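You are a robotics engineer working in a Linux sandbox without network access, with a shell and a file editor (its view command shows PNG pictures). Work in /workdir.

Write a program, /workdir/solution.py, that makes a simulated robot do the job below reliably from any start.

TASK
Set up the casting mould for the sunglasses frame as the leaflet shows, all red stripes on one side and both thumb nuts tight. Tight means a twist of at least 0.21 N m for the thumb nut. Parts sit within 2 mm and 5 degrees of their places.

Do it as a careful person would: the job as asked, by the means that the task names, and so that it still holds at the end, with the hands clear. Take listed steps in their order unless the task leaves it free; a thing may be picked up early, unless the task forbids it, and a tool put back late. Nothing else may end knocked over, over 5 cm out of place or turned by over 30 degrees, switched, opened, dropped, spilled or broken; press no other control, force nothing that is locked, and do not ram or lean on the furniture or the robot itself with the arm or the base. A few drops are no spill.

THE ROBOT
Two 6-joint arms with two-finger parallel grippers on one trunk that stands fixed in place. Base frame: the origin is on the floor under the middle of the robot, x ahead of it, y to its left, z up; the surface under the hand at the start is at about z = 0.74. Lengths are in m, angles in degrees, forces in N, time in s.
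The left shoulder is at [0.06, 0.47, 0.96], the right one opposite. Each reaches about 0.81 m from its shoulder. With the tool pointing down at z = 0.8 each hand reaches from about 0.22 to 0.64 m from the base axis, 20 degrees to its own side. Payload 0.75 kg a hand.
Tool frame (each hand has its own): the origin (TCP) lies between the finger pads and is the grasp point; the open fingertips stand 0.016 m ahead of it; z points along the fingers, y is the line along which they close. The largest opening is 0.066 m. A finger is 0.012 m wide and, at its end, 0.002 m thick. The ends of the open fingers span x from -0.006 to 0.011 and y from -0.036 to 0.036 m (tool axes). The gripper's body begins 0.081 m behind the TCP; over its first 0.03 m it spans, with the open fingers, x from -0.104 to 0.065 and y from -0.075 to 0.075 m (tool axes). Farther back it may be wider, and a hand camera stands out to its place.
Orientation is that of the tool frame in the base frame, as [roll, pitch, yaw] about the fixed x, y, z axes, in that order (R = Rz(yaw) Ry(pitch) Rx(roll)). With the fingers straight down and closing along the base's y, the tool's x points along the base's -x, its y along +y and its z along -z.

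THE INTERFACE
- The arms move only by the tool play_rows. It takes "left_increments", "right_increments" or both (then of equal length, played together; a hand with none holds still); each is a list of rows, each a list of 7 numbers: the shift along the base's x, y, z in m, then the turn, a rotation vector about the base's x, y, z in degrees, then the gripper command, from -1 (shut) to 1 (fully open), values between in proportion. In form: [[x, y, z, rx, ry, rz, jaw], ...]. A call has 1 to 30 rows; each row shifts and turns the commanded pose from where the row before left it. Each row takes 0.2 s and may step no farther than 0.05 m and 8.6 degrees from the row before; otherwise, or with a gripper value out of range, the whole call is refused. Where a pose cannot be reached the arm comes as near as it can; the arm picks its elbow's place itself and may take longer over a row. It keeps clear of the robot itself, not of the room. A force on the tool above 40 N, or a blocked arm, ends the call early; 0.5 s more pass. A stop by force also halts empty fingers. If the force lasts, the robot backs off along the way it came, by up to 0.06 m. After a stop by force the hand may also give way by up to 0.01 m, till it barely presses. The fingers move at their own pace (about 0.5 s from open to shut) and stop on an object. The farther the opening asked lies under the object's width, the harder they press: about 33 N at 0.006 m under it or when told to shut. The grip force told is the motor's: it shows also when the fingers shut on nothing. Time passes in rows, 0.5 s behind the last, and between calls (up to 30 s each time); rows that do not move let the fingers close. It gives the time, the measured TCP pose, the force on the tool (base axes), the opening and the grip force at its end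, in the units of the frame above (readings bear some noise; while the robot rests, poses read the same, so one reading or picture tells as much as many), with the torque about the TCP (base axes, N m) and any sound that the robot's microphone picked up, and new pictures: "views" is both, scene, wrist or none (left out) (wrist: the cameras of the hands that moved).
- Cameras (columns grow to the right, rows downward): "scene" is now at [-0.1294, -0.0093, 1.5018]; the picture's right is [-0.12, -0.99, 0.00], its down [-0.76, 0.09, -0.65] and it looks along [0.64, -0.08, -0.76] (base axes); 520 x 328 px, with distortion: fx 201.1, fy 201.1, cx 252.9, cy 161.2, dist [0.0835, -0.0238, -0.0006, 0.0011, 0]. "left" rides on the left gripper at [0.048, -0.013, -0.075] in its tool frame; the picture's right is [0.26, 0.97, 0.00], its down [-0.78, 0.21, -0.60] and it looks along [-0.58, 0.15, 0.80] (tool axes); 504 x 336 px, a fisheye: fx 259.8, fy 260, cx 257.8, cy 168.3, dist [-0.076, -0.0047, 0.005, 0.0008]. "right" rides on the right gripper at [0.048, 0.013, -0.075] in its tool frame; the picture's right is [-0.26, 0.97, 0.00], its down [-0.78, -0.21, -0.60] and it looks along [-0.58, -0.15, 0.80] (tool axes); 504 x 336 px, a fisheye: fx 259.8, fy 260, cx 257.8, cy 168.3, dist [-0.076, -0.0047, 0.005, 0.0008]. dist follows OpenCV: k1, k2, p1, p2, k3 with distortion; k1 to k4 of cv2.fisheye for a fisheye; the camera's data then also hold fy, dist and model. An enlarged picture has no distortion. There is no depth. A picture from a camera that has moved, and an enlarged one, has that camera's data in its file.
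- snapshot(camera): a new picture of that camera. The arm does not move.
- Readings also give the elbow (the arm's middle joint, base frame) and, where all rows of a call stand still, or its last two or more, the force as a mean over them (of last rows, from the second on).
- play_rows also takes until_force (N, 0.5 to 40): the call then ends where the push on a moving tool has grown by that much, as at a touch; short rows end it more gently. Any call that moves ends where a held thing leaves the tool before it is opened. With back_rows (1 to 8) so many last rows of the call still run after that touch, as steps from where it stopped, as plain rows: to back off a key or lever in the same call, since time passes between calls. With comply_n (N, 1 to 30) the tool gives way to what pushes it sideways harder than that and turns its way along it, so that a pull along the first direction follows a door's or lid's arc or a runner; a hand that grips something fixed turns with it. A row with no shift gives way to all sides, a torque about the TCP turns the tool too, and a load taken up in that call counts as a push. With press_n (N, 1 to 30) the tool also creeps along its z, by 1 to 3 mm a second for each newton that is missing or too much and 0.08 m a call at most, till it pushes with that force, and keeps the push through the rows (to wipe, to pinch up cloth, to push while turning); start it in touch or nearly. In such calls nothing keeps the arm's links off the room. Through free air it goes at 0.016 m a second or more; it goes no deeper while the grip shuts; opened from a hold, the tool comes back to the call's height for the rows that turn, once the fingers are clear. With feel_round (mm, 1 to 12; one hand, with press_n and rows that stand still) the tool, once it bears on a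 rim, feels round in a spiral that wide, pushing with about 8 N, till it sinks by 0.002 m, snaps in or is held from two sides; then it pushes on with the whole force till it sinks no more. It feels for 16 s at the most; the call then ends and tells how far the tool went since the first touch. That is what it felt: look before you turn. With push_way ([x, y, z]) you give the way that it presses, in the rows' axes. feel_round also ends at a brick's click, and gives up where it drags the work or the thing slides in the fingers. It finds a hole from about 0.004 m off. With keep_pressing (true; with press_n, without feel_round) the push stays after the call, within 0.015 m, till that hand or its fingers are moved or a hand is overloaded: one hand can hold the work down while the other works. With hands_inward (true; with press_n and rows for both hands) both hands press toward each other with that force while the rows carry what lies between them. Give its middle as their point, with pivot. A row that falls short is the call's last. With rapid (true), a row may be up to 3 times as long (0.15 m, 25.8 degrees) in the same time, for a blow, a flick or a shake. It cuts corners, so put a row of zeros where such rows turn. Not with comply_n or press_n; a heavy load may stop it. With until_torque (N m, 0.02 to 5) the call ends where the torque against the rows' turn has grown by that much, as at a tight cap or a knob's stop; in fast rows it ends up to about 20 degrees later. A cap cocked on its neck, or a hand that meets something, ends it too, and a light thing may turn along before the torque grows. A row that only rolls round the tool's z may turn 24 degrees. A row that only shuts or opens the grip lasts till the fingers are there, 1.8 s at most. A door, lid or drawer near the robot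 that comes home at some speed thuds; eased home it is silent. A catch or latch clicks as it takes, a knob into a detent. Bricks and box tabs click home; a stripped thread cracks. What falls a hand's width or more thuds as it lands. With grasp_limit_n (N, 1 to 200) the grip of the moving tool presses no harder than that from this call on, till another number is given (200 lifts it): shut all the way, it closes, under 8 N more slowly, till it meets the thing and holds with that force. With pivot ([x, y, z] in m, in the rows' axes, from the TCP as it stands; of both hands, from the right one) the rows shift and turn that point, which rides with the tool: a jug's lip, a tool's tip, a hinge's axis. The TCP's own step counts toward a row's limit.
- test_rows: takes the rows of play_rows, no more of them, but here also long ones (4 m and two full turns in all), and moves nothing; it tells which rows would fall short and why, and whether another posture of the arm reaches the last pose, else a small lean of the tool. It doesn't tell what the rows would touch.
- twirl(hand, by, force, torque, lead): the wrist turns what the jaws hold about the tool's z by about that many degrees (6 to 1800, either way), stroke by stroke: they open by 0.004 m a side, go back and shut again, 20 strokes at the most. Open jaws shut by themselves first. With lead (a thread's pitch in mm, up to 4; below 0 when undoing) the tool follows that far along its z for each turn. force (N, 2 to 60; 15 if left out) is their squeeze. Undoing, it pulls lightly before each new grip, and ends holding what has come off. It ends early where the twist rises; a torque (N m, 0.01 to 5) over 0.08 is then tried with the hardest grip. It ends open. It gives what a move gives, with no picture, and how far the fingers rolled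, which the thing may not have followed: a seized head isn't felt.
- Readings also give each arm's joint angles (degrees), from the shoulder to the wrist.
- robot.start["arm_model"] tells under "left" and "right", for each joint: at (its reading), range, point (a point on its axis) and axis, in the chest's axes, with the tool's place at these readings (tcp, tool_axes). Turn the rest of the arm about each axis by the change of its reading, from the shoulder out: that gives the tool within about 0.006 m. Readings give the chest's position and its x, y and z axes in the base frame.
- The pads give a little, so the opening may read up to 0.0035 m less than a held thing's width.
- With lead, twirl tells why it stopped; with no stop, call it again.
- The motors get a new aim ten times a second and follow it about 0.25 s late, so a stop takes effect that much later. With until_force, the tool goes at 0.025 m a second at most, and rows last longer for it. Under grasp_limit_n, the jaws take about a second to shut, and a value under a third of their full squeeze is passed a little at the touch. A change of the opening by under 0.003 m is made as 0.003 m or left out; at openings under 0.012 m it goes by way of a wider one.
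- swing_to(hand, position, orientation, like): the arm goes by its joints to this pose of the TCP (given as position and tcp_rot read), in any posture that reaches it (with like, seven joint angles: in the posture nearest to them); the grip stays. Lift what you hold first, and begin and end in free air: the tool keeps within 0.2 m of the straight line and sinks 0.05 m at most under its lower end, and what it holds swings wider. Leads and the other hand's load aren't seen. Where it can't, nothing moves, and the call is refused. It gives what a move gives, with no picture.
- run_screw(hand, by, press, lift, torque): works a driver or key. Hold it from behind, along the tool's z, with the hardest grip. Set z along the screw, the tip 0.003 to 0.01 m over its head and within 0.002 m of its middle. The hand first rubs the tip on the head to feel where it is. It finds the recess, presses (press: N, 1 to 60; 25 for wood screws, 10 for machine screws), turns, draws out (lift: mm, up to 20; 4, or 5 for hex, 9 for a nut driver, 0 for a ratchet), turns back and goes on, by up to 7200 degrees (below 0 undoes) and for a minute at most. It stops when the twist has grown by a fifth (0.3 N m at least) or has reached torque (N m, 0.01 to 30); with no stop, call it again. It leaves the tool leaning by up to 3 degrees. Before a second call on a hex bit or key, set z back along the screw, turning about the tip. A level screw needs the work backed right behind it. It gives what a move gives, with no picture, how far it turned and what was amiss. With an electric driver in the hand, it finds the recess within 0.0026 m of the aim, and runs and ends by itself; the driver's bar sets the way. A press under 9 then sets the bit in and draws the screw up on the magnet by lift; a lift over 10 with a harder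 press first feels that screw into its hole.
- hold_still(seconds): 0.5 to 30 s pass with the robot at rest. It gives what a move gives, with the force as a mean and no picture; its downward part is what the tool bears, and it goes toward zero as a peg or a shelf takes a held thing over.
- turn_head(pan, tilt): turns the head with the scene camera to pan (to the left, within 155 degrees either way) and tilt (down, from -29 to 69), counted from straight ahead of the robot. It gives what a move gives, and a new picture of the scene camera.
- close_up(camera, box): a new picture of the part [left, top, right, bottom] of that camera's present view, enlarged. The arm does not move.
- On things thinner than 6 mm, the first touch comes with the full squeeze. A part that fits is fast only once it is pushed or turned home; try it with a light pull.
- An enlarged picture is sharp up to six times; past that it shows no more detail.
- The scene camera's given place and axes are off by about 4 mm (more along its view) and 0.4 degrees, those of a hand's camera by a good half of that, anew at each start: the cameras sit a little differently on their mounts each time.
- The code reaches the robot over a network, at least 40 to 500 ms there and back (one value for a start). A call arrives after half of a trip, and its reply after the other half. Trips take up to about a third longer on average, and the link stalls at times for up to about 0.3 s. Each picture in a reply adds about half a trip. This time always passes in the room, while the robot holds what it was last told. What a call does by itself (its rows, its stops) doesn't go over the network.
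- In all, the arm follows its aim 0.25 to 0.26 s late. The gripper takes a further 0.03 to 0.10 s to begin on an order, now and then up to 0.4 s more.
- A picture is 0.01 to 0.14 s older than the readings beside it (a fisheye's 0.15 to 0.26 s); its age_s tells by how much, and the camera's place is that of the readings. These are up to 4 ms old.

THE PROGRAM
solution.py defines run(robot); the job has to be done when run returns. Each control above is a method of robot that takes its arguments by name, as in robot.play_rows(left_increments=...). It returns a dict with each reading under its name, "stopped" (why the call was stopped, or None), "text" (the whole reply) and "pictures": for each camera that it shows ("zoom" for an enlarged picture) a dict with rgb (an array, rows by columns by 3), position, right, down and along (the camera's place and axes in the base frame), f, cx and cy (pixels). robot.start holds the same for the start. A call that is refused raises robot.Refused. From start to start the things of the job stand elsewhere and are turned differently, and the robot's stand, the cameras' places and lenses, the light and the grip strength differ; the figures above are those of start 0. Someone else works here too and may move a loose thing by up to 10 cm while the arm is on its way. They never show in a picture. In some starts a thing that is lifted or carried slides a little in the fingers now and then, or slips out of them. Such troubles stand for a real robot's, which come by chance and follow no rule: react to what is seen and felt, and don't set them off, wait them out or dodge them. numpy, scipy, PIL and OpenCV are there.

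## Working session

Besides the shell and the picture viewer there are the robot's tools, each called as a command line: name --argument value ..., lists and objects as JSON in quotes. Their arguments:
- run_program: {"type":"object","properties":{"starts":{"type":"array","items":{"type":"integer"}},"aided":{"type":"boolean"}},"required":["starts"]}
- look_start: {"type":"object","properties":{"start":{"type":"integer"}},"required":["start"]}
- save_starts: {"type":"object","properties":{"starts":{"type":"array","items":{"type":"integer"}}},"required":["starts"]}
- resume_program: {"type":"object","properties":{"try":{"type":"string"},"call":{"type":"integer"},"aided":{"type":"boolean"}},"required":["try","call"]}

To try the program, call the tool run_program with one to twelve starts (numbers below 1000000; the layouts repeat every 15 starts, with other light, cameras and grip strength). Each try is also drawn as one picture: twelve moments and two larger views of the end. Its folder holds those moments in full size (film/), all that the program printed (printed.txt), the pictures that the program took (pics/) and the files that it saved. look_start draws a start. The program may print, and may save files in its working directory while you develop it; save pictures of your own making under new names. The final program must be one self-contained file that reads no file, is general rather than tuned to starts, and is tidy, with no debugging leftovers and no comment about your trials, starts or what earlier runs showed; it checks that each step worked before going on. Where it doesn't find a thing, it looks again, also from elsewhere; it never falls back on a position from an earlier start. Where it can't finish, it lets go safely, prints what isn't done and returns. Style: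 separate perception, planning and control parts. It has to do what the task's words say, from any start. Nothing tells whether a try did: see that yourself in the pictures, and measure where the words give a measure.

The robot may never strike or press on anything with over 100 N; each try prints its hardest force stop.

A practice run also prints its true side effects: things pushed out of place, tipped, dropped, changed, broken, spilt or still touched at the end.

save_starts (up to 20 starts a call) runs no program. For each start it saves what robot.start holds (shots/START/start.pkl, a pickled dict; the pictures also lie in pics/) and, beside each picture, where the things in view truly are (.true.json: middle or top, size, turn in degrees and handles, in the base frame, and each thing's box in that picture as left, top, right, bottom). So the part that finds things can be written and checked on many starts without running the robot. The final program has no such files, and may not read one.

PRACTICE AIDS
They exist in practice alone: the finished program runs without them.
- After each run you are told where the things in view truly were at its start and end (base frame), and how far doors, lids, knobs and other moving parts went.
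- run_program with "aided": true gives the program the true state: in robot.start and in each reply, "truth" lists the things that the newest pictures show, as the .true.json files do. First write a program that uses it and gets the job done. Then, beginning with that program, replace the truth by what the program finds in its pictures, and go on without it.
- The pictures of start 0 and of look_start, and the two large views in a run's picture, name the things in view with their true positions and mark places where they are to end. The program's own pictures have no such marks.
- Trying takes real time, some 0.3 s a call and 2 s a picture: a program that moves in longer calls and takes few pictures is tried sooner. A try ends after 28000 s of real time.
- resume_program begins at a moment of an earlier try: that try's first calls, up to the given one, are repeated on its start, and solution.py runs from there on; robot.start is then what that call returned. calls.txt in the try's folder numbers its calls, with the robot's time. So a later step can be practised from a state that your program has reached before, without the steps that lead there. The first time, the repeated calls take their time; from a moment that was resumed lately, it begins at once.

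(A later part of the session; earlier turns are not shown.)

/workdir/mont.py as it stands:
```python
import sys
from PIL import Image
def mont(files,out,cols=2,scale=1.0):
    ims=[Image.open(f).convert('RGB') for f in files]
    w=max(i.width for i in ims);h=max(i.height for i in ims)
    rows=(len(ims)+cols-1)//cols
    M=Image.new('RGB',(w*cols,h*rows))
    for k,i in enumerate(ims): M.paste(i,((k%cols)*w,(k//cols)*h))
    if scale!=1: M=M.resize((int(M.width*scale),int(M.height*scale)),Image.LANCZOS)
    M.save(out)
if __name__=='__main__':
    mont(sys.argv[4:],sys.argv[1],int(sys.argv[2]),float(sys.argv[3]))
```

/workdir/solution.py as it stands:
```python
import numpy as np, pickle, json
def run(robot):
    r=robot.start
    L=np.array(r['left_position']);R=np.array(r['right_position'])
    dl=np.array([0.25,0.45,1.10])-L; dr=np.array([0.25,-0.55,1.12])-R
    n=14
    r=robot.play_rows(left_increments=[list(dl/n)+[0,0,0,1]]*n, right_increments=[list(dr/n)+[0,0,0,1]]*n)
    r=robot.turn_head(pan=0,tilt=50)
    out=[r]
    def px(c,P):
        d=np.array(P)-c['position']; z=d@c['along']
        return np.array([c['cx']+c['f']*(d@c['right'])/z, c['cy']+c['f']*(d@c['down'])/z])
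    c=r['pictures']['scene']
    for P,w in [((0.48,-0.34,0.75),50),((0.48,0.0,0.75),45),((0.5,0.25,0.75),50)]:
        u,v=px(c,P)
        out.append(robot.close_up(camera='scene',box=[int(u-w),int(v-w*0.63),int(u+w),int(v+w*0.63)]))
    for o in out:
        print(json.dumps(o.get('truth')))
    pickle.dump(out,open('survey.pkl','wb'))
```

run_program --starts '[0,1,2,3,4,5,6,7]' --aided true

```text
start 0: the program ran to its end; ended at 5 s after 5 calls; force stops 0; side effects: none; picture: runs/004_start0/film.png
truly, at the start (base frame, m): cavity plate middle [0.435, 0.284, 0.766], turned -105.0 degrees; cover plate middle [0.529, 0.258, 0.765], turned -105.0 degrees; clamp bar middle [0.606, 0.237, 0.763], turned -105.0 degrees; blue lens core middle [0.607, -0.424, 0.763], turned 152.0 degrees; yellow lens core middle [0.407, -0.251, 0.763], turned -90.0 degrees; nose core middle [0.569, -0.207, 0.763], turned 34.0 degrees; hinge insert middle [0.464, -0.223, 0.756], turned -90.0 degrees; guide pin middle [0.464, -0.305, 0.756], turned -90.0 degrees; thick washer middle [0.521, -0.233, 0.761], turned -90.0 degrees; hinge insert middle [0.367, -0.288, 0.751], turned -149.0 degrees; guide pin middle [0.366, -0.247, 0.751], turned -177.0 degrees; thick washer middle [0.521, -0.289, 0.761], turned -90.0 degrees; vent riser middle [0.45, -0.459, 0.762], turned -7.0 degrees; pouring funnel middle [0.587, -0.325, 0.767], turned -90.0 degrees; thumb nut middle [0.547, -0.384, 0.759], turned 96.0 degrees; thumb nut middle [0.45, -0.344, 0.759], turned -130.0 degrees
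truly, at the end (base frame, m): cavity plate middle [0.435, 0.284, 0.766], turned -105.0 degrees; cover plate middle [0.529, 0.258, 0.765], turned -105.0 degrees; clamp bar middle [0.606, 0.237, 0.763], turned -105.0 degrees; blue lens core middle [0.607, -0.424, 0.763], turned 152.0 degrees; yellow lens core middle [0.407, -0.251, 0.763], turned -90.0 degrees; nose core middle [0.569, -0.207, 0.763], turned 34.0 degrees; hinge insert middle [0.464, -0.223, 0.756], turned -90.0 degrees; guide pin middle [0.464, -0.305, 0.756], turned -90.0 degrees; hinge insert middle [0.367, -0.288, 0.751], turned -149.0 degrees; guide pin middle [0.366, -0.247, 0.751], turned -177.0 degrees; vent riser middle [0.45, -0.459, 0.762], turned -7.0 degrees; pouring funnel middle [0.587, -0.325, 0.767], turned -90.0 degrees; thumb nut middle [0.547, -0.384, 0.759], turned 96.0 degrees; thumb nut middle [0.45, -0.344, 0.759], turned -130.0 degrees
": 96.0, "tilt": 0, "foot_top_z": [0.752, 0.767]}, {"name": "thumb nut", "centre": [0.45, -0.344, 0.759], "size": [0.028, 0.028, 0.015], "yaw": -130.0, "tilt": 0, "foot_top_z": [0.752, 0.767]}]
[{"name": "cavity plate", "centre": [0.435, 0.284, 0.766], "size": [0.224, 0.06, 0.014], "yaw": -105.0, "tilt": 0, "foot_top_z": [0.759, 0.773]}, {"name": "cover plate", "centre": [0.529, 0.258, 0.765], "size": [0.224, 0.06, 0.012], "yaw": -105.0, "tilt": 0, "foot_top_z": [0.759, 0.771]}, {"name": "clamp bar", "centre": [0.606, 0.237, 0.763], "size": [0.22, 0.018, 0.008], "yaw": -105.0, "tilt": 0, "foot_top_z": [0.759, 0.767]}, {"name": "blue lens core", "centre": [0.607, -0.424, 0.763], "size": [0.05, 0.038, 0.022], "yaw": 152.0, "tilt": 0, "foot_top_z": [0.752, 0.774]}, {"name": "yellow lens core", "centre": [0.407, -0.251, 0.763], "size": [0.05, 0.038,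 0.022], "yaw": -90.0, "tilt": 0, "foot_top_z": [0.752, 0.774]}, {"name": "nose core", "centre": [0.569, -0.207, 0.763], "size": [0.017, 0.02, 0.022], "yaw": 34.0, "tilt": 0, "foot_top_z": [0.752, 0.774]}, {"name": "hinge insert", "centre": [0.464, -0.223, 0.756], "size": [0.006, 0.01, 0.022], "yaw": -90.0, "tilt": 0, "foot_top_z": [0.745, 0.767]}, {"name": "guide pin", "centre": [0.464, -0.305, 0.756], "size": [0.006, 0.006, 0.022], "yaw": -90.0, "tilt": 0, "foot_top_z": [0.745, 0.767]}, {"name": "thick washer", "centre": [0.521, -0.233, 0.761], "size": [0.02, 0.02, 0.005], "yaw": -90.0, "tilt": 0, "foot_top_z": [0.759, 0.764]}, {"name": "hinge insert", "centre": [0.367, -0.288, 0.751], "size": [0.006, 0.01, 0.022], "yaw": -149.0, "tilt": 0, "foot_top_z": [0.74, 0.762]}, {"name": "guide pin", "centre": [0.366, -0.247, 0.751], "size": [0.006, 0.006, 0.022], "yaw": -177.0, "tilt": 0, "foot_top_z": [0.74, 0.762]}, {"name": "thick washer", "centre": [0.521, -0.289, 0.761], "size": [0.02, 0.02, 0.005], "yaw": -90.0, "tilt": 0, "foot_top_z": [0.759, 0.764]}, {"name": "vent riser", "centre": [0.45, -0.459, 0.762], "size": [0.012, 0.012, 0.045], "yaw": -7.0, "tilt": 0, "foot_top_z": [0.74, 0.785]}, {"name": "pouring funnel", "centre": [0.587, -0.325, 0.767], "size": [0.034, 0.034, 0.045], "yaw": -90.0, "tilt": 0, "foot_top_z": [0.745, 0.79]}, {"name": "thumb nut", "centre": [0.547, -0.384, 0.759], "size": [0.028, 0.028, 0.015], "yaw": 96.0, "tilt": 0, "foot_top_z": [0.752, 0.767]}, {"name": "thumb nut", "centre": [0.45, -0.344, 0.759], "size": [0.028, 0.028, 0.015], "yaw": -130.0, "tilt": 0, "foot_top_z": [0.752, 0.767]}]

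start 1: the program ran to its end; ended at 5 s after 5 calls; force stops 0; side effects: none; picture: runs/004_start1/film.png
truly, at the start (base frame, m): cavity plate middle [0.354, 0.198, 0.766], turned -97.0 degrees; cover plate middle [0.45, 0.187, 0.765], turned -97.0 degrees; clamp bar middle [0.53, 0.178, 0.763], turned -97.0 degrees; blue lens core middle [0.423, -0.496, 0.763], turned -104.0 degrees; yellow lens core middle [0.343, -0.264, 0.763], turned -126.0 degrees; nose core middle [0.33, -0.366, 0.763], turned 4.0 degrees; hinge insert middle [0.435, -0.231, 0.745], turned 38.0 degrees; core pin middle [0.478, -0.506, 0.751], turned 45.0 degrees; vent riser middle [0.537, -0.297, 0.767], turned -90.0 degrees; hinge insert middle [0.402, -0.242, 0.751], turned -98.0 degrees; guide pin middle [0.414, -0.396, 0.756], turned -90.0 degrees; core pin middle [0.378, -0.506, 0.752], turned 75.0 degrees; thick washer middle [0.471, -0.339, 0.761], turned -90.0 degrees; vent riser middle [0.583, -0.452, 0.762], turned -39.0 degrees; pouring funnel middle [0.583, -0.336, 0.762], turned -70.0 degrees; thumb nut middle [0.549, -0.497, 0.759], turned -156.0 degrees
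truly, at the end (base frame, m): cavity plate middle [0.354, 0.198, 0.766], turned -97.0 degrees; cover plate middle [0.45, 0.187, 0.765], turned -97.0 degrees; clamp bar middle [0.53, 0.178, 0.763], turned -97.0 degrees; blue lens core middle [0.423, -0.496, 0.763], turned -104.0 degrees; yellow lens core middle [0.343, -0.264, 0.763], turned -126.0 degrees; nose core middle [0.33, -0.366, 0.763], turned 4.0 degrees; hinge insert middle [0.435, -0.231, 0.745], turned 38.0 degrees; vent riser middle [0.537, -0.297, 0.767], turned -90.0 degrees; hinge insert middle [0.402, -0.242, 0.751], turned -98.0 degrees; guide pin middle [0.414, -0.396, 0.756], turned -90.0 degrees; core pin middle [0.378, -0.506, 0.752], turned 75.0 degrees; vent riser middle [0.583, -0.452, 0.762], turned -39.0 degrees; pouring funnel middle [0.583, -0.336, 0.762], turned -70.0 degrees; thumb nut middle [0.549, -0.497, 0.759], turned -156.0 degrees; thumb nut middle [0.529, -0.425, 0.759], turned -30.0 degrees
, "yaw": -70.0, "tilt": 0, "foot_top_z": [0.74, 0.785]}, {"name": "thumb nut", "centre": [0.549, -0.497, 0.759], "size": [0.028, 0.028, 0.015], "yaw": -156.0, "tilt": 0, "foot_top_z": [0.752, 0.767]}]
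[{"name": "cavity plate", "centre": [0.354, 0.198, 0.766], "size": [0.224, 0.06, 0.014], "yaw": -97.0, "tilt": 0, "foot_top_z": [0.759, 0.773]}, {"name": "cover plate", "centre": [0.45, 0.187, 0.765], "size": [0.224, 0.06, 0.012], "yaw": -97.0, "tilt": 0, "foot_top_z": [0.759, 0.771]}, {"name": "clamp bar", "centre": [0.53, 0.178, 0.763], "size": [0.22, 0.018, 0.008], "yaw": -97.0, "tilt": 0, "foot_top_z": [0.759, 0.767]}, {"name": "blue lens core", "centre": [0.423, -0.496, 0.763], "size": [0.05, 0.038, 0.022], "yaw": -104.0, "tilt": 0, "foot_top_z": [0.752, 0.774]}, {"name": "yellow lens core", "centre": [0.343, -0.264, 0.763], "size": [0.05, 0.038, 0.022], "yaw": -126.0, "tilt": 0, "foot_top_z": [0.752, 0.774]}, {"name": "nose core", "centre": [0.33, -0.366, 0.763], "size": [0.017, 0.02, 0.022], "yaw": 4.0, "tilt": 0, "foot_top_z": [0.752, 0.774]}, {"name": "hinge insert", "centre": [0.435, -0.231, 0.745], "size": [0.006, 0.01, 0.022], "yaw": 38.0, "tilt": 90, "foot_top_z": [0.74, 0.75]}, {"name": "core pin", "centre": [0.478, -0.506, 0.751], "size": [0.008, 0.008, 0.028], "yaw": 45.0, "tilt": 48, "foot_top_z": [0.738, 0.765]}, {"name": "vent riser", "centre": [0.537, -0.297, 0.767], "size": [0.012, 0.012, 0.045], "yaw": -90.0, "tilt": 0, "foot_top_z": [0.745, 0.79]}, {"name": "hinge insert", "centre": [0.402, -0.242, 0.751], "size": [0.006, 0.01, 0.022], "yaw": -98.0, "tilt": 0, "foot_top_z": [0.74, 0.762]}, {"name": "guide pin", "centre": [0.414, -0.396, 0.756], "size": [0.006, 0.006, 0.022], "yaw": -90.0, "tilt": 0, "foot_top_z": [0.745, 0.767]}, {"name": "core pin", "centre": [0.378, -0.506, 0.752], "size": [0.008, 0.008, 0.028], "yaw": 75.0, "tilt": 45, "foot_top_z": [0.739, 0.765]}, {"name": "thick washer", "centre": [0.471, -0.339, 0.761], "size": [0.02, 0.02,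 0.005], "yaw": -90.0, "tilt": 0, "foot_top_z": [0.759, 0.764]}, {"name": "vent riser", "centre": [0.583, -0.452, 0.762], "size": [0.012, 0.012, 0.045], "yaw": -39.0, "tilt": 0, "foot_top_z": [0.74, 0.785]}, {"name": "pouring funnel", "centre": [0.583, -0.336, 0.762], "size": [0.034, 0.034, 0.045], "yaw": -70.0, "tilt": 0, "foot_top_z": [0.74, 0.785]}, {"name": "thumb nut", "centre": [0.549, -0.497, 0.759], "size": [0.028, 0.028, 0.015], "yaw": -156.0, "tilt": 0, "foot_top_z": [0.752, 0.767]}]

start 2: the program ran to its end; ended at 5 s after 5 calls; force stops 0; side effects: none; picture: runs/004_start2/film.png
truly, at the start (base frame, m): cavity plate middle [0.392, 0.245, 0.766], turned -82.0 degrees; cover plate middle [0.488, 0.258, 0.765], turned -82.0 degrees; clamp bar middle [0.567, 0.27, 0.763], turned -82.0 degrees; blue lens core middle [0.343, -0.399, 0.763], turned 93.0 degrees; yellow lens core middle [0.343, -0.272, 0.763], turned 87.0 degrees; nose core middle [0.537, -0.201, 0.763], turned -86.0 degrees; hinge insert middle [0.34, -0.193, 0.751], turned -75.0 degrees; thick washer middle [0.471, -0.233, 0.761], turned -90.0 degrees; vent riser middle [0.537, -0.247, 0.767], turned -90.0 degrees; hinge insert middle [0.388, -0.191, 0.751], turned 104.0 degrees; guide pin middle [0.458, -0.455, 0.751], turned -149.0 degrees; core pin middle [0.414, -0.428, 0.759], turned -90.0 degrees; thick washer middle [0.471, -0.289, 0.761], turned -90.0 degrees; vent riser middle [0.597, -0.454, 0.746], turned -96.0 degrees; pouring funnel middle [0.537, -0.325, 0.767], turned -90.0 degrees; thumb nut middle [0.547, -0.381, 0.759], turned 4.0 degrees
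truly, at the end (base frame, m): cavity plate middle [0.392, 0.245, 0.766], turned -82.0 degrees; cover plate middle [0.488, 0.258, 0.765], turned -82.0 degrees; clamp bar middle [0.567, 0.27, 0.763], turned -82.0 degrees; blue lens core middle [0.343, -0.399, 0.763], turned 93.0 degrees; yellow lens core middle [0.343, -0.272, 0.763], turned 87.0 degrees; nose core middle [0.537, -0.201, 0.763], turned -86.0 degrees; hinge insert middle [0.34, -0.193, 0.751], turned -75.0 degrees; thick washer middle [0.471, -0.233, 0.761], turned -90.0 degrees; hinge insert middle [0.388, -0.191, 0.751], turned 104.0 degrees; guide pin middle [0.458, -0.455, 0.751], turned -149.0 degrees; core pin middle [0.414, -0.428, 0.759], turned -90.0 degrees; thick washer middle [0.471, -0.289, 0.761], turned -90.0 degrees; vent riser middle [0.597, -0.454, 0.746], turned -96.0 degrees; pouring funnel middle [0.537, -0.325, 0.767], turned -90.0 degrees; thumb nut middle [0.547, -0.381, 0.759], turned 4.0 degrees; thumb nut middle [0.352, -0.344, 0.759], turned -99.0 degrees
5], "yaw": 4.0, "tilt": 0, "foot_top_z": [0.752, 0.767]}, {"name": "thumb nut", "centre": [0.352, -0.344, 0.759], "size": [0.028, 0.028, 0.015], "yaw": -99.0, "tilt": 0, "foot_top_z": [0.752, 0.767]}]
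[{"name": "cavity plate", "centre": [0.392, 0.245, 0.766], "size": [0.224, 0.06, 0.014], "yaw": -82.0, "tilt": 0, "foot_top_z": [0.759, 0.773]}, {"name": "cover plate", "centre": [0.488, 0.258, 0.765], "size": [0.224, 0.06, 0.012], "yaw": -82.0, "tilt": 0, "foot_top_z": [0.759, 0.771]}, {"name": "clamp bar", "centre": [0.567, 0.27, 0.763], "size": [0.22, 0.018, 0.008], "yaw": -82.0, "tilt": 0, "foot_top_z": [0.759, 0.767]}, {"name": "blue lens core", "centre": [0.343, -0.399, 0.763], "size": [0.05, 0.038, 0.022], "yaw": 93.0, "tilt": 0, "foot_top_z": [0.752, 0.774]}, {"name": "yellow lens core", "centre": [0.343, -0.272, 0.763], "size": [0.05, 0.038, 0.022], "yaw": 87.0, "tilt": 0, "foot_top_z": [0.752, 0.774]}, {"name": "nose core", "centre": [0.537, -0.201, 0.763], "size": [0.017, 0.02, 0.022], "yaw": -86.0, "tilt": 0, "foot_top_z": [0.752, 0.774]}, {"name": "hinge insert", "centre": [0.34, -0.193, 0.751], "size": [0.006, 0.01, 0.022], "yaw": -75.0, "tilt": 0, "foot_top_z": [0.74, 0.762]}, {"name": "thick washer", "centre": [0.471, -0.233, 0.761], "size": [0.02, 0.02, 0.005], "yaw": -90.0, "tilt": 0, "foot_top_z": [0.759, 0.764]}, {"name": "hinge insert", "centre": [0.388, -0.191, 0.751], "size": [0.006, 0.01, 0.022], "yaw": 104.0, "tilt": 0, "foot_top_z": [0.74, 0.762]}, {"name": "guide pin", "centre": [0.458, -0.455, 0.751], "size": [0.006, 0.006, 0.022], "yaw": -149.0, "tilt": 0, "foot_top_z": [0.74, 0.762]}, {"name": "core pin", "centre": [0.414, -0.428, 0.759], "size": [0.008, 0.008, 0.028], "yaw": -90.0, "tilt": 0, "foot_top_z": [0.745, 0.773]}, {"name": "thick washer", "centre": [0.471, -0.289, 0.761], "size": [0.02, 0.02, 0.005], "yaw": -90.0, "tilt": 0, "foot_top_z": [0.759, 0.764]}, {"name": "vent riser", "centre": [0.597, -0.454, 0.746], "size": [0.012, 0.012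, 0.045], "yaw": -96.0, "tilt": 90, "foot_top_z": [0.74, 0.752]}, {"name": "pouring funnel", "centre": [0.537, -0.325, 0.767], "size": [0.034, 0.034, 0.045], "yaw": -90.0, "tilt": 0, "foot_top_z": [0.745, 0.79]}, {"name": "thumb nut", "centre": [0.547, -0.381, 0.759], "size": [0.028, 0.028, 0.015], "yaw": 4.0, "tilt": 0, "foot_top_z": [0.752, 0.767]}, {"name": "thumb nut", "centre": [0.352, -0.344, 0.759], "size": [0.028, 0.028, 0.015], "yaw": -99.0, "tilt": 0, "foot_top_z": [0.752, 0.767]}]

start 3: the program ran to its end; ended at 6 s after 5 calls; force stops 0; side effects: none; picture: runs/004_start3/film.png
truly, at the start (base frame, m): cavity plate middle [0.506, 0.233, 0.766], turned -91.0 degrees; cover plate middle [0.603, 0.232, 0.765], turned -91.0 degrees; clamp bar middle [0.683, 0.231, 0.763], turned -91.0 degrees; blue lens core middle [0.474, -0.376, 0.763], turned 35.0 degrees; yellow lens core middle [0.462, -0.251, 0.763], turned -90.0 degrees; nose core middle [0.498, -0.409, 0.763], turned -137.0 degrees; hinge insert middle [0.493, -0.19, 0.751], turned -125.0 degrees; core pin middle [0.502, -0.458, 0.754], turned -30.0 degrees; thick washer middle [0.576, -0.233, 0.761], turned -90.0 degrees; vent riser middle [0.696, -0.193, 0.762], turned -26.0 degrees; hinge insert middle [0.519, -0.264, 0.756], turned -90.0 degrees; core pin middle [0.713, -0.242, 0.754], turned 163.0 degrees; thick washer middle [0.576, -0.289, 0.761], turned -90.0 degrees; vent riser middle [0.553, -0.457, 0.762], turned -153.0 degrees; pouring funnel middle [0.642, -0.325, 0.767], turned -90.0 degrees; thumb nut middle [0.554, -0.35, 0.759], turned 36.0 degrees
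truly, at the end (base frame, m): cavity plate middle [0.506, 0.233, 0.766], turned -91.0 degrees; cover plate middle [0.603, 0.232, 0.765], turned -91.0 degrees; clamp bar middle [0.683, 0.231, 0.763], turned -91.0 degrees; blue lens core middle [0.474, -0.376, 0.763], turned 35.0 degrees; yellow lens core middle [0.462, -0.251, 0.763], turned -90.0 degrees; nose core middle [0.498, -0.409, 0.763], turned -137.0 degrees; vent riser middle [0.696, -0.193, 0.762], turned -26.0 degrees; thick washer middle [0.576, -0.289, 0.761], turned -90.0 degrees; vent riser middle [0.553, -0.457, 0.762], turned -153.0 degrees; pouring funnel middle [0.642, -0.325, 0.767], turned -90.0 degrees; thumb nut middle [0.554, -0.35, 0.759], turned 36.0 degrees; thumb nut middle [0.599, -0.436, 0.759], turned -11.0 degrees
": -153.0, "tilt": 0, "foot_top_z": [0.74, 0.785]}, {"name": "pouring funnel", "centre": [0.642, -0.325, 0.767], "size": [0.034, 0.034, 0.045], "yaw": -90.0, "tilt": 0, "foot_top_z": [0.745, 0.79]}]
[{"name": "cavity plate", "centre": [0.506, 0.233, 0.766], "size": [0.224, 0.06, 0.014], "yaw": -91.0, "tilt": 0, "foot_top_z": [0.759, 0.773]}, {"name": "cover plate", "centre": [0.603, 0.232, 0.765], "size": [0.224, 0.06, 0.012], "yaw": -91.0, "tilt": 0, "foot_top_z": [0.759, 0.771]}, {"name": "clamp bar", "centre": [0.683, 0.231, 0.763], "size": [0.22, 0.018, 0.008], "yaw": -91.0, "tilt": 0, "foot_top_z": [0.759, 0.767]}, {"name": "blue lens core", "centre": [0.474, -0.376, 0.763], "size": [0.05, 0.038, 0.022], "yaw": 35.0, "tilt": 0, "foot_top_z": [0.752, 0.774]}, {"name": "yellow lens core", "centre": [0.462, -0.251, 0.763], "size": [0.05, 0.038, 0.022], "yaw": -90.0, "tilt": 0, "foot_top_z": [0.752, 0.774]}, {"name": "nose core", "centre": [0.498, -0.409, 0.763], "size": [0.017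, 0.02, 0.022], "yaw": -137.0, "tilt": 0, "foot_top_z": [0.752, 0.774]}, {"name": "hinge insert", "centre": [0.493, -0.19, 0.751], "size": [0.006, 0.01, 0.022], "yaw": -125.0, "tilt": 0, "foot_top_z": [0.74, 0.762]}, {"name": "core pin", "centre": [0.502, -0.458, 0.754], "size": [0.008, 0.008, 0.028], "yaw": -30.0, "tilt": 0, "foot_top_z": [0.74, 0.768]}, {"name": "thick washer", "centre": [0.576, -0.233, 0.761], "size": [0.02, 0.02, 0.005], "yaw": -90.0, "tilt": 0, "foot_top_z": [0.759, 0.764]}, {"name": "vent riser", "centre": [0.696, -0.193, 0.762], "size": [0.012, 0.012, 0.045], "yaw": -26.0, "tilt": 0, "foot_top_z": [0.74, 0.785]}, {"name": "hinge insert", "centre": [0.519, -0.264, 0.756], "size": [0.006, 0.01, 0.022], "yaw": -90.0, "tilt": 0, "foot_top_z": [0.745, 0.767]}, {"name": "core pin", "centre": [0.713, -0.242, 0.754], "size": [0.008, 0.008, 0.028], "yaw": 163.0, "tilt": 0, "foot_top_z": [0.74, 0.768]}, {"name": "thick washer", "centre": [0.576, -0.289, 0.761], "size": [0.02, 0.02, 0.005], "yaw": -90.0, "tilt": 0, "foot_top_z": [0.759, 0.764]}, {"name": "vent riser", "centre": [0.553, -0.457, 0.762], "size": [0.012, 0.012, 0.045], "yaw": -153.0, "tilt": 0, "foot_top_z": [0.74, 0.785]}, {"name": "pouring funnel", "centre": [0.642, -0.325, 0.767], "size": [0.034, 0.034, 0.045], "yaw": -90.0, "tilt": 0, "foot_top_z": [0.745, 0.79]}, {"name": "thumb nut", "centre": [0.554, -0.35, 0.759], "size": [0.028, 0.028, 0.015], "yaw": 36.0, "tilt": 0, "foot_top_z": [0.752, 0.767]}]

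start 4: the program ran to its end; ended at 6 s after 5 calls; force stops 0; side effects: none; picture: runs/004_start4/film.png
truly, at the start (base frame, m): cavity plate middle [0.385, 0.23, 0.766], turned -79.0 degrees; cover plate middle [0.481, 0.248, 0.765], turned -79.0 degrees; clamp bar middle [0.559, 0.262, 0.763], turned -79.0 degrees; blue lens core middle [0.328, -0.384, 0.763], turned -33.0 degrees; yellow lens core middle [0.328, -0.248, 0.763], turned 110.0 degrees; nose core middle [0.427, -0.344, 0.763], turned -124.0 degrees; hinge insert middle [0.478, -0.454, 0.751], turned -88.0 degrees; guide pin middle [0.319, -0.308, 0.751], turned -27.0 degrees; core pin middle [0.409, -0.191, 0.754], turned -17.0 degrees; thick washer middle [0.471, -0.233, 0.761], turned -90.0 degrees; hinge insert middle [0.514, -0.19, 0.751], turned -13.0 degrees; core pin middle [0.347, -0.456, 0.754], turned -44.0 degrees; thick washer middle [0.471, -0.289, 0.761], turned -90.0 degrees; vent riser middle [0.597, -0.338, 0.746], turned -90.0 degrees; pouring funnel middle [0.537, -0.325, 0.767], turned -90.0 degrees; thumb nut middle [0.426, -0.266, 0.759], turned -29.0 degrees
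truly, at the end (base frame, m): cavity plate middle [0.385, 0.23, 0.766], turned -79.0 degrees; cover plate middle [0.481, 0.248, 0.765], turned -79.0 degrees; clamp bar middle [0.559, 0.262, 0.763], turned -79.0 degrees; blue lens core middle [0.328, -0.384, 0.763], turned -33.0 degrees; yellow lens core middle [0.328, -0.248, 0.763], turned 110.0 degrees; nose core middle [0.427, -0.344, 0.763], turned -124.0 degrees; hinge insert middle [0.478, -0.454, 0.751], turned -88.0 degrees; guide pin middle [0.319, -0.308, 0.751], turned -27.0 degrees; core pin middle [0.409, -0.191, 0.754], turned -17.0 degrees; vent riser middle [0.537, -0.247, 0.767], turned -90.0 degrees; thick washer middle [0.471, -0.289, 0.761], turned -90.0 degrees; pouring funnel middle [0.537, -0.325, 0.767], turned -90.0 degrees; thumb nut middle [0.426, -0.266, 0.759], turned -29.0 degrees; thumb nut middle [0.486, -0.395, 0.759], turned -139.0 degrees
: -90.0, "tilt": 90, "foot_top_z": [0.738, 0.754]}, {"name": "pouring funnel", "centre": [0.537, -0.325, 0.767], "size": [0.034, 0.034, 0.045], "yaw": -90.0, "tilt": 0, "foot_top_z": [0.745, 0.79]}]
[{"name": "cavity plate", "centre": [0.385, 0.23, 0.766], "size": [0.224, 0.06, 0.014], "yaw": -79.0, "tilt": 0, "foot_top_z": [0.759, 0.773]}, {"name": "cover plate", "centre": [0.481, 0.248, 0.765], "size": [0.224, 0.06, 0.012], "yaw": -79.0, "tilt": 0, "foot_top_z": [0.759, 0.771]}, {"name": "clamp bar", "centre": [0.559, 0.262, 0.763], "size": [0.22, 0.018, 0.008], "yaw": -79.0, "tilt": 0, "foot_top_z": [0.759, 0.767]}, {"name": "blue lens core", "centre": [0.328, -0.384, 0.763], "size": [0.05, 0.038, 0.022], "yaw": -33.0, "tilt": 0, "foot_top_z": [0.752, 0.774]}, {"name": "yellow lens core", "centre": [0.328, -0.248, 0.763], "size": [0.05, 0.038,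 0.022], "yaw": 110.0, "tilt": 0, "foot_top_z": [0.752, 0.774]}, {"name": "nose core", "centre": [0.427, -0.344, 0.763], "size": [0.017, 0.02, 0.022], "yaw": -124.0, "tilt": 0, "foot_top_z": [0.752, 0.774]}, {"name": "hinge insert", "centre": [0.478, -0.454, 0.751], "size": [0.006, 0.01, 0.022], "yaw": -88.0, "tilt": 0, "foot_top_z": [0.74, 0.762]}, {"name": "guide pin", "centre": [0.319, -0.308, 0.751], "size": [0.006, 0.006, 0.022], "yaw": -27.0, "tilt": 0, "foot_top_z": [0.74, 0.762]}, {"name": "core pin", "centre": [0.409, -0.191, 0.754], "size": [0.008, 0.008, 0.028], "yaw": -17.0, "tilt": 0, "foot_top_z": [0.74, 0.768]}, {"name": "thick washer", "centre": [0.471, -0.233, 0.761], "size": [0.02, 0.02, 0.005], "yaw": -90.0, "tilt": 0, "foot_top_z": [0.759, 0.764]}, {"name": "vent riser", "centre": [0.537, -0.247, 0.767], "size": [0.012, 0.012, 0.045], "yaw": -90.0, "tilt": 0, "foot_top_z": [0.745, 0.79]}, {"name": "hinge insert", "centre": [0.514, -0.19, 0.751], "size": [0.006, 0.01, 0.022], "yaw": -13.0, "tilt": 0, "foot_top_z": [0.74, 0.762]}, {"name": "core pin", "centre": [0.347, -0.456, 0.754], "size": [0.008, 0.008, 0.028], "yaw": -44.0, "tilt": 0, "foot_top_z": [0.74, 0.768]}, {"name": "thick washer", "centre": [0.471, -0.289, 0.761], "size": [0.02, 0.02, 0.005], "yaw": -90.0, "tilt": 0, "foot_top_z": [0.759, 0.764]}, {"name": "vent riser", "centre": [0.597, -0.338, 0.746], "size": [0.012, 0.012, 0.045], "yaw": -90.0, "tilt": 90, "foot_top_z": [0.738, 0.754]}, {"name": "pouring funnel", "centre": [0.537, -0.325, 0.767], "size": [0.034, 0.034, 0.045], "yaw": -90.0, "tilt": 0, "foot_top_z": [0.745, 0.79]}]

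start 5: the program ran to its end; ended at 6 s after 5 calls; force stops 0; side effects: none; picture: runs/004_start5/film.png
truly, at the start (base frame, m): cavity plate middle [0.424, 0.258, 0.766], turned -100.0 degrees; cover plate middle [0.519, 0.242, 0.765], turned -100.0 degrees; clamp bar middle [0.598, 0.228, 0.763], turned -100.0 degrees; blue lens core middle [0.364, -0.425, 0.76], turned 65.0 degrees; yellow lens core middle [0.405, -0.236, 0.763], turned 31.0 degrees; nose core middle [0.499, -0.481, 0.747], turned 152.0 degrees; hinge insert middle [0.365, -0.325, 0.751], turned -17.0 degrees; core pin middle [0.464, -0.387, 0.759], turned -90.0 degrees; thick washer middle [0.521, -0.233, 0.761], turned -90.0 degrees; vent riser middle [0.554, -0.19, 0.762], turned -87.0 degrees; hinge insert middle [0.486, -0.191, 0.751], turned -115.0 degrees; core pin middle [0.558, -0.457, 0.754], turned 21.0 degrees; vent riser middle [0.587, -0.403, 0.767], turned -90.0 degrees; pouring funnel middle [0.633, -0.313, 0.762], turned -157.0 degrees; thumb nut middle [0.634, -0.388, 0.752], turned -115.0 degrees; thumb nut middle [0.517, -0.375, 0.759], turned 10.0 degrees
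truly, at the end (base frame, m): cavity plate middle [0.424, 0.258, 0.766], turned -100.0 degrees; cover plate middle [0.519, 0.242, 0.765], turned -100.0 degrees; clamp bar middle [0.598, 0.228, 0.763], turned -100.0 degrees; blue lens core middle [0.364, -0.425, 0.76], turned 65.0 degrees; yellow lens core middle [0.405, -0.236, 0.763], turned 31.0 degrees; nose core middle [0.499, -0.481, 0.747], turned 152.0 degrees; hinge insert middle [0.365, -0.325, 0.751], turned -17.0 degrees; vent riser middle [0.554, -0.19, 0.762], turned -87.0 degrees; hinge insert middle [0.486, -0.191, 0.751], turned -115.0 degrees; vent riser middle [0.587, -0.403, 0.767], turned -90.0 degrees; pouring funnel middle [0.633, -0.313, 0.762], turned -157.0 degrees; thumb nut middle [0.517, -0.375, 0.759], turned 10.0 degrees
w": -115.0, "tilt": 51, "foot_top_z": [0.732, 0.772]}, {"name": "thumb nut", "centre": [0.517, -0.375, 0.759], "size": [0.028, 0.028, 0.015], "yaw": 10.0, "tilt": 0, "foot_top_z": [0.752, 0.767]}]
[{"name": "cavity plate", "centre": [0.424, 0.258, 0.766], "size": [0.224, 0.06, 0.014], "yaw": -100.0, "tilt": 0, "foot_top_z": [0.759, 0.773]}, {"name": "cover plate", "centre": [0.519, 0.242, 0.765], "size": [0.224, 0.06, 0.012], "yaw": -100.0, "tilt": 0, "foot_top_z": [0.759, 0.771]}, {"name": "clamp bar", "centre": [0.598, 0.228, 0.763], "size": [0.22, 0.018, 0.008], "yaw": -100.0, "tilt": 0, "foot_top_z": [0.759, 0.767]}, {"name": "blue lens core", "centre": [0.364, -0.425, 0.76], "size": [0.05, 0.038, 0.022], "yaw": 65.0, "tilt": 22, "foot_top_z": [0.739, 0.78]}, {"name": "yellow lens core", "centre": [0.405, -0.236, 0.763], "size": [0.05, 0.038, 0.022], "yaw": 31.0, "tilt": 0, "foot_top_z": [0.752, 0.774]}, {"name": "nose core", "centre": [0.499, -0.481, 0.747], "size":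 [0.017, 0.02, 0.022], "yaw": 152.0, "tilt": 90, "foot_top_z": [0.736, 0.757]}, {"name": "hinge insert", "centre": [0.365, -0.325, 0.751], "size": [0.006, 0.01, 0.022], "yaw": -17.0, "tilt": 0, "foot_top_z": [0.74, 0.762]}, {"name": "core pin", "centre": [0.464, -0.387, 0.759], "size": [0.008, 0.008, 0.028], "yaw": -90.0, "tilt": 0, "foot_top_z": [0.745, 0.773]}, {"name": "thick washer", "centre": [0.521, -0.233, 0.761], "size": [0.02, 0.02, 0.005], "yaw": -90.0, "tilt": 0, "foot_top_z": [0.759, 0.764]}, {"name": "vent riser", "centre": [0.554, -0.19, 0.762], "size": [0.012, 0.012, 0.045], "yaw": -87.0, "tilt": 0, "foot_top_z": [0.74, 0.785]}, {"name": "hinge insert", "centre": [0.486, -0.191, 0.751], "size": [0.006, 0.01, 0.022], "yaw": -115.0, "tilt": 0, "foot_top_z": [0.74, 0.762]}, {"name": "core pin", "centre": [0.558, -0.457, 0.754], "size": [0.008, 0.008, 0.028], "yaw": 21.0, "tilt": 0, "foot_top_z": [0.74, 0.768]}, {"name": "vent riser", "centre": [0.587, -0.403, 0.767], "size": [0.012, 0.012, 0.045], "yaw": -90.0, "tilt": 0, "foot_top_z": [0.745, 0.79]}, {"name": "pouring funnel", "centre": [0.633, -0.313, 0.762], "size": [0.034, 0.034, 0.045], "yaw": -157.0, "tilt": 0, "foot_top_z": [0.74, 0.785]}, {"name": "thumb nut", "centre": [0.634, -0.388, 0.752], "size": [0.028, 0.028, 0.015], "yaw": -115.0, "tilt": 51, "foot_top_z": [0.732, 0.772]}, {"name": "thumb nut", "centre": [0.517, -0.375, 0.759], "size": [0.028, 0.028, 0.015], "yaw": 10.0, "tilt": 0, "foot_top_z": [0.752, 0.767]}]

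start 6: the program ran to its end; ended at 8 s after 5 calls; force stops 0; side effects: none; picture: runs/004_start6/film.png
truly, at the start (base frame, m): cavity plate middle [0.369, 0.177, 0.766], turned -66.0 degrees; cover plate middle [0.457, 0.217, 0.765], turned -66.0 degrees; clamp bar middle [0.53, 0.249, 0.763], turned -66.0 degrees; blue lens core middle [0.378, -0.372, 0.763], turned -143.0 degrees; yellow lens core middle [0.352, -0.266, 0.763], turned -141.0 degrees; nose core middle [0.55, -0.42, 0.763], turned 111.0 degrees; hinge insert middle [0.414, -0.273, 0.756], turned -90.0 degrees; thick washer middle [0.471, -0.283, 0.761], turned -90.0 degrees; vent riser middle [0.508, -0.23, 0.754], turned -162.0 degrees; hinge insert middle [0.315, -0.353, 0.751], turned 174.0 degrees; core pin middle [0.326, -0.506, 0.751], turned 135.0 degrees; thick washer middle [0.471, -0.339, 0.761], turned -90.0 degrees; vent riser middle [0.537, -0.453, 0.767], turned -90.0 degrees; pouring funnel middle [0.605, -0.349, 0.752], turned 95.0 degrees; thumb nut middle [0.416, -0.478, 0.759], turned 26.0 degrees; thumb nut middle [0.584, -0.476, 0.752], turned 109.0 degrees
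truly, at the end (base frame, m): cavity plate middle [0.369, 0.177, 0.766], turned -66.0 degrees; cover plate middle [0.457, 0.217, 0.765], turned -66.0 degrees; clamp bar middle [0.53, 0.249, 0.763], turned -66.0 degrees; blue lens core middle [0.378, -0.372, 0.763], turned -143.0 degrees; yellow lens core middle [0.352, -0.266, 0.763], turned -141.0 degrees; nose core middle [0.55, -0.42, 0.763], turned 111.0 degrees; hinge insert middle [0.414, -0.273, 0.756], turned -90.0 degrees; thick washer middle [0.471, -0.283, 0.761], turned -90.0 degrees; vent riser middle [0.508, -0.23, 0.754], turned -162.0 degrees; hinge insert middle [0.315, -0.353, 0.751], turned 174.0 degrees; core pin middle [0.326, -0.506, 0.751], turned 135.0 degrees; thick washer middle [0.471, -0.339, 0.761], turned -90.0 degrees; vent riser middle [0.537, -0.453, 0.767], turned -90.0 degrees; pouring funnel middle [0.605, -0.349, 0.752], turned 95.0 degrees; thumb nut middle [0.416, -0.478, 0.759], turned 26.0 degrees; thumb nut middle [0.584, -0.476, 0.752], turned 109.0 degrees
26.0, "tilt": 0, "foot_top_z": [0.752, 0.767]}, {"name": "thumb nut", "centre": [0.584, -0.476, 0.752], "size": [0.028, 0.028, 0.015], "yaw": 109.0, "tilt": 49, "foot_top_z": [0.733, 0.771]}]
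[{"name": "cavity plate", "centre": [0.369, 0.177, 0.766], "size": [0.224, 0.06, 0.014], "yaw": -66.0, "tilt": 0, "foot_top_z": [0.759, 0.773]}, {"name": "cover plate", "centre": [0.457, 0.217, 0.765], "size": [0.224, 0.06, 0.012], "yaw": -66.0, "tilt": 0, "foot_top_z": [0.759, 0.771]}, {"name": "clamp bar", "centre": [0.53, 0.249, 0.763], "size": [0.22, 0.018, 0.008], "yaw": -66.0, "tilt": 0, "foot_top_z": [0.759, 0.767]}, {"name": "blue lens core", "centre": [0.378, -0.372, 0.763], "size": [0.05, 0.038, 0.022], "yaw": -143.0, "tilt": 0, "foot_top_z": [0.752, 0.774]}, {"name": "yellow lens core", "centre": [0.352, -0.266, 0.763], "size": [0.05, 0.038, 0.022], "yaw": -141.0, "tilt": 0, "foot_top_z": [0.752, 0.774]}, {"name": "nose core", "centre": [0.55, -0.42, 0.763], "size": [0.017, 0.02, 0.022], "yaw": 111.0, "tilt": 0, "foot_top_z": [0.752, 0.774]}, {"name": "hinge insert", "centre": [0.414, -0.273, 0.756], "size": [0.006, 0.01, 0.022], "yaw": -90.0, "tilt": 0, "foot_top_z": [0.745, 0.767]}, {"name": "thick washer", "centre": [0.471, -0.283, 0.761], "size": [0.02, 0.02, 0.005], "yaw": -90.0, "tilt": 0, "foot_top_z": [0.759, 0.764]}, {"name": "vent riser", "centre": [0.508, -0.23, 0.754], "size": [0.012, 0.012, 0.045], "yaw": -162.0, "tilt": 59, "foot_top_z": [0.735, 0.773]}, {"name": "hinge insert", "centre": [0.315, -0.353, 0.751], "size": [0.006, 0.01, 0.022], "yaw": 174.0, "tilt": 0, "foot_top_z": [0.74, 0.762]}, {"name": "core pin", "centre": [0.326, -0.506, 0.751], "size": [0.008, 0.008, 0.028], "yaw": 135.0, "tilt": 48, "foot_top_z": [0.738, 0.765]}, {"name": "thick washer", "centre": [0.471, -0.339, 0.761], "size": [0.02, 0.02, 0.005], "yaw": -90.0, "tilt": 0, "foot_top_z": [0.759, 0.764]}, {"name": "vent riser", "centre": [0.537, -0.453, 0.767], "size": [0.012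, 0.012, 0.045], "yaw": -90.0, "tilt": 0, "foot_top_z": [0.745, 0.79]}, {"name": "pouring funnel", "centre": [0.605, -0.349, 0.752], "size": [0.034, 0.034, 0.045], "yaw": 95.0, "tilt": 70, "foot_top_z": [0.726, 0.778]}, {"name": "thumb nut", "centre": [0.416, -0.478, 0.759], "size": [0.028, 0.028, 0.015], "yaw": 26.0, "tilt": 0, "foot_top_z": [0.752, 0.767]}, {"name": "thumb nut", "centre": [0.584, -0.476, 0.752], "size": [0.028, 0.028, 0.015], "yaw": 109.0, "tilt": 49, "foot_top_z": [0.733, 0.771]}]

start 7: the program ran to its end; ended at 5 s after 5 calls; force stops 0; side effects: none; picture: runs/004_start7/film.png
truly, at the start (base frame, m): cavity plate middle [0.446, 0.26, 0.766], turned -81.0 degrees; cover plate middle [0.542, 0.274, 0.765], turned -81.0 degrees; clamp bar middle [0.621, 0.286, 0.763], turned -81.0 degrees; blue lens core middle [0.5, -0.463, 0.758], turned 180.0 degrees; yellow lens core middle [0.41, -0.311, 0.763], turned 82.0 degrees; nose core middle [0.649, -0.252, 0.747], turned -77.0 degrees; hinge insert middle [0.366, -0.446, 0.751], turned 76.0 degrees; guide pin middle [0.367, -0.285, 0.751], turned -19.0 degrees; core pin middle [0.464, -0.387, 0.759], turned -90.0 degrees; thick washer middle [0.521, -0.233, 0.761], turned -90.0 degrees; vent riser middle [0.647, -0.402, 0.746], turned -84.0 degrees; hinge insert middle [0.464, -0.264, 0.756], turned -90.0 degrees; guide pin middle [0.464, -0.346, 0.756], turned -90.0 degrees; core pin middle [0.497, -0.193, 0.754], turned -99.0 degrees; thick washer middle [0.521, -0.289, 0.761], turned -90.0 degrees; vent riser middle [0.587, -0.403, 0.767], turned -90.0 degrees
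truly, at the end (base frame, m): cavity plate middle [0.446, 0.26, 0.766], turned -81.0 degrees; cover plate middle [0.542, 0.274, 0.765], turned -81.0 degrees; clamp bar middle [0.621, 0.286, 0.763], turned -81.0 degrees; blue lens core middle [0.5, -0.463, 0.758], turned 180.0 degrees; yellow lens core middle [0.41, -0.311, 0.763], turned 82.0 degrees; nose core middle [0.649, -0.252, 0.747], turned -77.0 degrees; hinge insert middle [0.366, -0.446, 0.751], turned 76.0 degrees; guide pin middle [0.367, -0.285, 0.751], turned -19.0 degrees; core pin middle [0.464, -0.387, 0.759], turned -90.0 degrees; vent riser middle [0.647, -0.402, 0.746], turned -84.0 degrees; hinge insert middle [0.464, -0.264, 0.756], turned -90.0 degrees; guide pin middle [0.464, -0.346, 0.756], turned -90.0 degrees; vent riser middle [0.587, -0.403, 0.767], turned -90.0 degrees; pouring funnel middle [0.587, -0.325, 0.767], turned -90.0 degrees; thumb nut middle [0.586, -0.443, 0.759], turned 132.0 degrees; thumb nut middle [0.417, -0.19, 0.752], turned 1.0 degrees
005], "yaw": -90.0, "tilt": 0, "foot_top_z": [0.759, 0.764]}, {"name": "vent riser", "centre": [0.587, -0.403, 0.767], "size": [0.012, 0.012, 0.045], "yaw": -90.0, "tilt": 0, "foot_top_z": [0.745, 0.79]}]
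[{"name": "cavity plate", "centre": [0.446, 0.26, 0.766], "size": [0.224, 0.06, 0.014], "yaw": -81.0, "tilt": 0, "foot_top_z": [0.759, 0.773]}, {"name": "cover plate", "centre": [0.542, 0.274, 0.765], "size": [0.224, 0.06, 0.012], "yaw": -81.0, "tilt": 0, "foot_top_z": [0.759, 0.771]}, {"name": "clamp bar", "centre": [0.621, 0.286, 0.763], "size": [0.22, 0.018, 0.008], "yaw": -81.0, "tilt": 0, "foot_top_z": [0.759, 0.767]}, {"name": "blue lens core", "centre": [0.5, -0.463, 0.758], "size": [0.05, 0.038, 0.022], "yaw": 180.0, "tilt": 27, "foot_top_z": [0.739, 0.776]}, {"name": "yellow lens core", "centre": [0.41, -0.311, 0.763], "size": [0.05, 0.038, 0.022], "yaw": 82.0, "tilt": 0, "foot_top_z": [0.752, 0.774]}, {"name": "nose core", "centre": [0.649, -0.252, 0.747], "size": [0.017, 0.02, 0.022], "yaw": -77.0, "tilt": 90, "foot_top_z": [0.736, 0.757]}, {"name": "hinge insert", "centre": [0.366, -0.446, 0.751], "size": [0.006, 0.01, 0.022], "yaw": 76.0, "tilt": 0, "foot_top_z": [0.74, 0.762]}, {"name": "guide pin", "centre": [0.367, -0.285, 0.751], "size": [0.006, 0.006, 0.022], "yaw": -19.0, "tilt": 0, "foot_top_z": [0.74, 0.762]}, {"name": "core pin", "centre": [0.464, -0.387, 0.759], "size": [0.008, 0.008, 0.028], "yaw": -90.0, "tilt": 0, "foot_top_z": [0.745, 0.773]}, {"name": "thick washer", "centre": [0.521, -0.233, 0.761], "size": [0.02, 0.02, 0.005], "yaw": -90.0, "tilt": 0, "foot_top_z": [0.759, 0.764]}, {"name": "vent riser", "centre": [0.647, -0.402, 0.746], "size": [0.012, 0.012, 0.045], "yaw": -84.0, "tilt": 90, "foot_top_z": [0.74, 0.752]}, {"name": "hinge insert", "centre": [0.464, -0.264, 0.756], "size": [0.006, 0.01, 0.022], "yaw": -90.0, "tilt": 0, "foot_top_z": [0.745, 0.767]}, {"name": "guide pin", "centre": [0.464, -0.346, 0.756], "size": [0.006, 0.006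, 0.022], "yaw": -90.0, "tilt": 0, "foot_top_z": [0.745, 0.767]}, {"name": "core pin", "centre": [0.497, -0.193, 0.754], "size": [0.008, 0.008, 0.028], "yaw": -99.0, "tilt": 0, "foot_top_z": [0.74, 0.768]}, {"name": "thick washer", "centre": [0.521, -0.289, 0.761], "size": [0.02, 0.02, 0.005], "yaw": -90.0, "tilt": 0, "foot_top_z": [0.759, 0.764]}, {"name": "vent riser", "centre": [0.587, -0.403, 0.767], "size": [0.012, 0.012, 0.045], "yaw": -90.0, "tilt": 0, "foot_top_z": [0.745, 0.79]}]
```

```bash
cd /workdir; sed -i '/print(json/d; /for o in out/d' solution.py; python3 mont.py v/a.png 3 1.0 runs/004_start{0,1,2,3,4,5,6,7}/pics/002_zoom.png; ls runs/004_start0/pics
```

```text
000_left.json
000_left.png
000_right.json
000_right.png
000_scene.json
000_scene.png
002_scene.json
002_scene.png
003_zoom.json
003_zoom.png
004_zoom.json
004_zoom.png
005_zoom.json
005_zoom.png
Traceback (most recent call last):
  File "/workdir/mont.py", line 12, in <module>
    mont(sys.argv[4:],sys.argv[1],int(sys.argv[2]),float(sys.argv[3]))
    ~~~~^^^^^^^^^^^^^^^^^^^^^^^^^^^^^^^^^^^^^^^^^^^^^^^^^^^^^^^^^^^^^^
  File "/workdir/mont.py", line 4, in mont
    ims=[Image.open(f).convert('RGB') for f in files]
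         ~~~~~~~~~~^^^
    fp = builtins.open(filename, "rb")
FileNotFoundError: [Errno 2] No such file or directory: 'runs/004_start0/pics/002_zoom.png'
```

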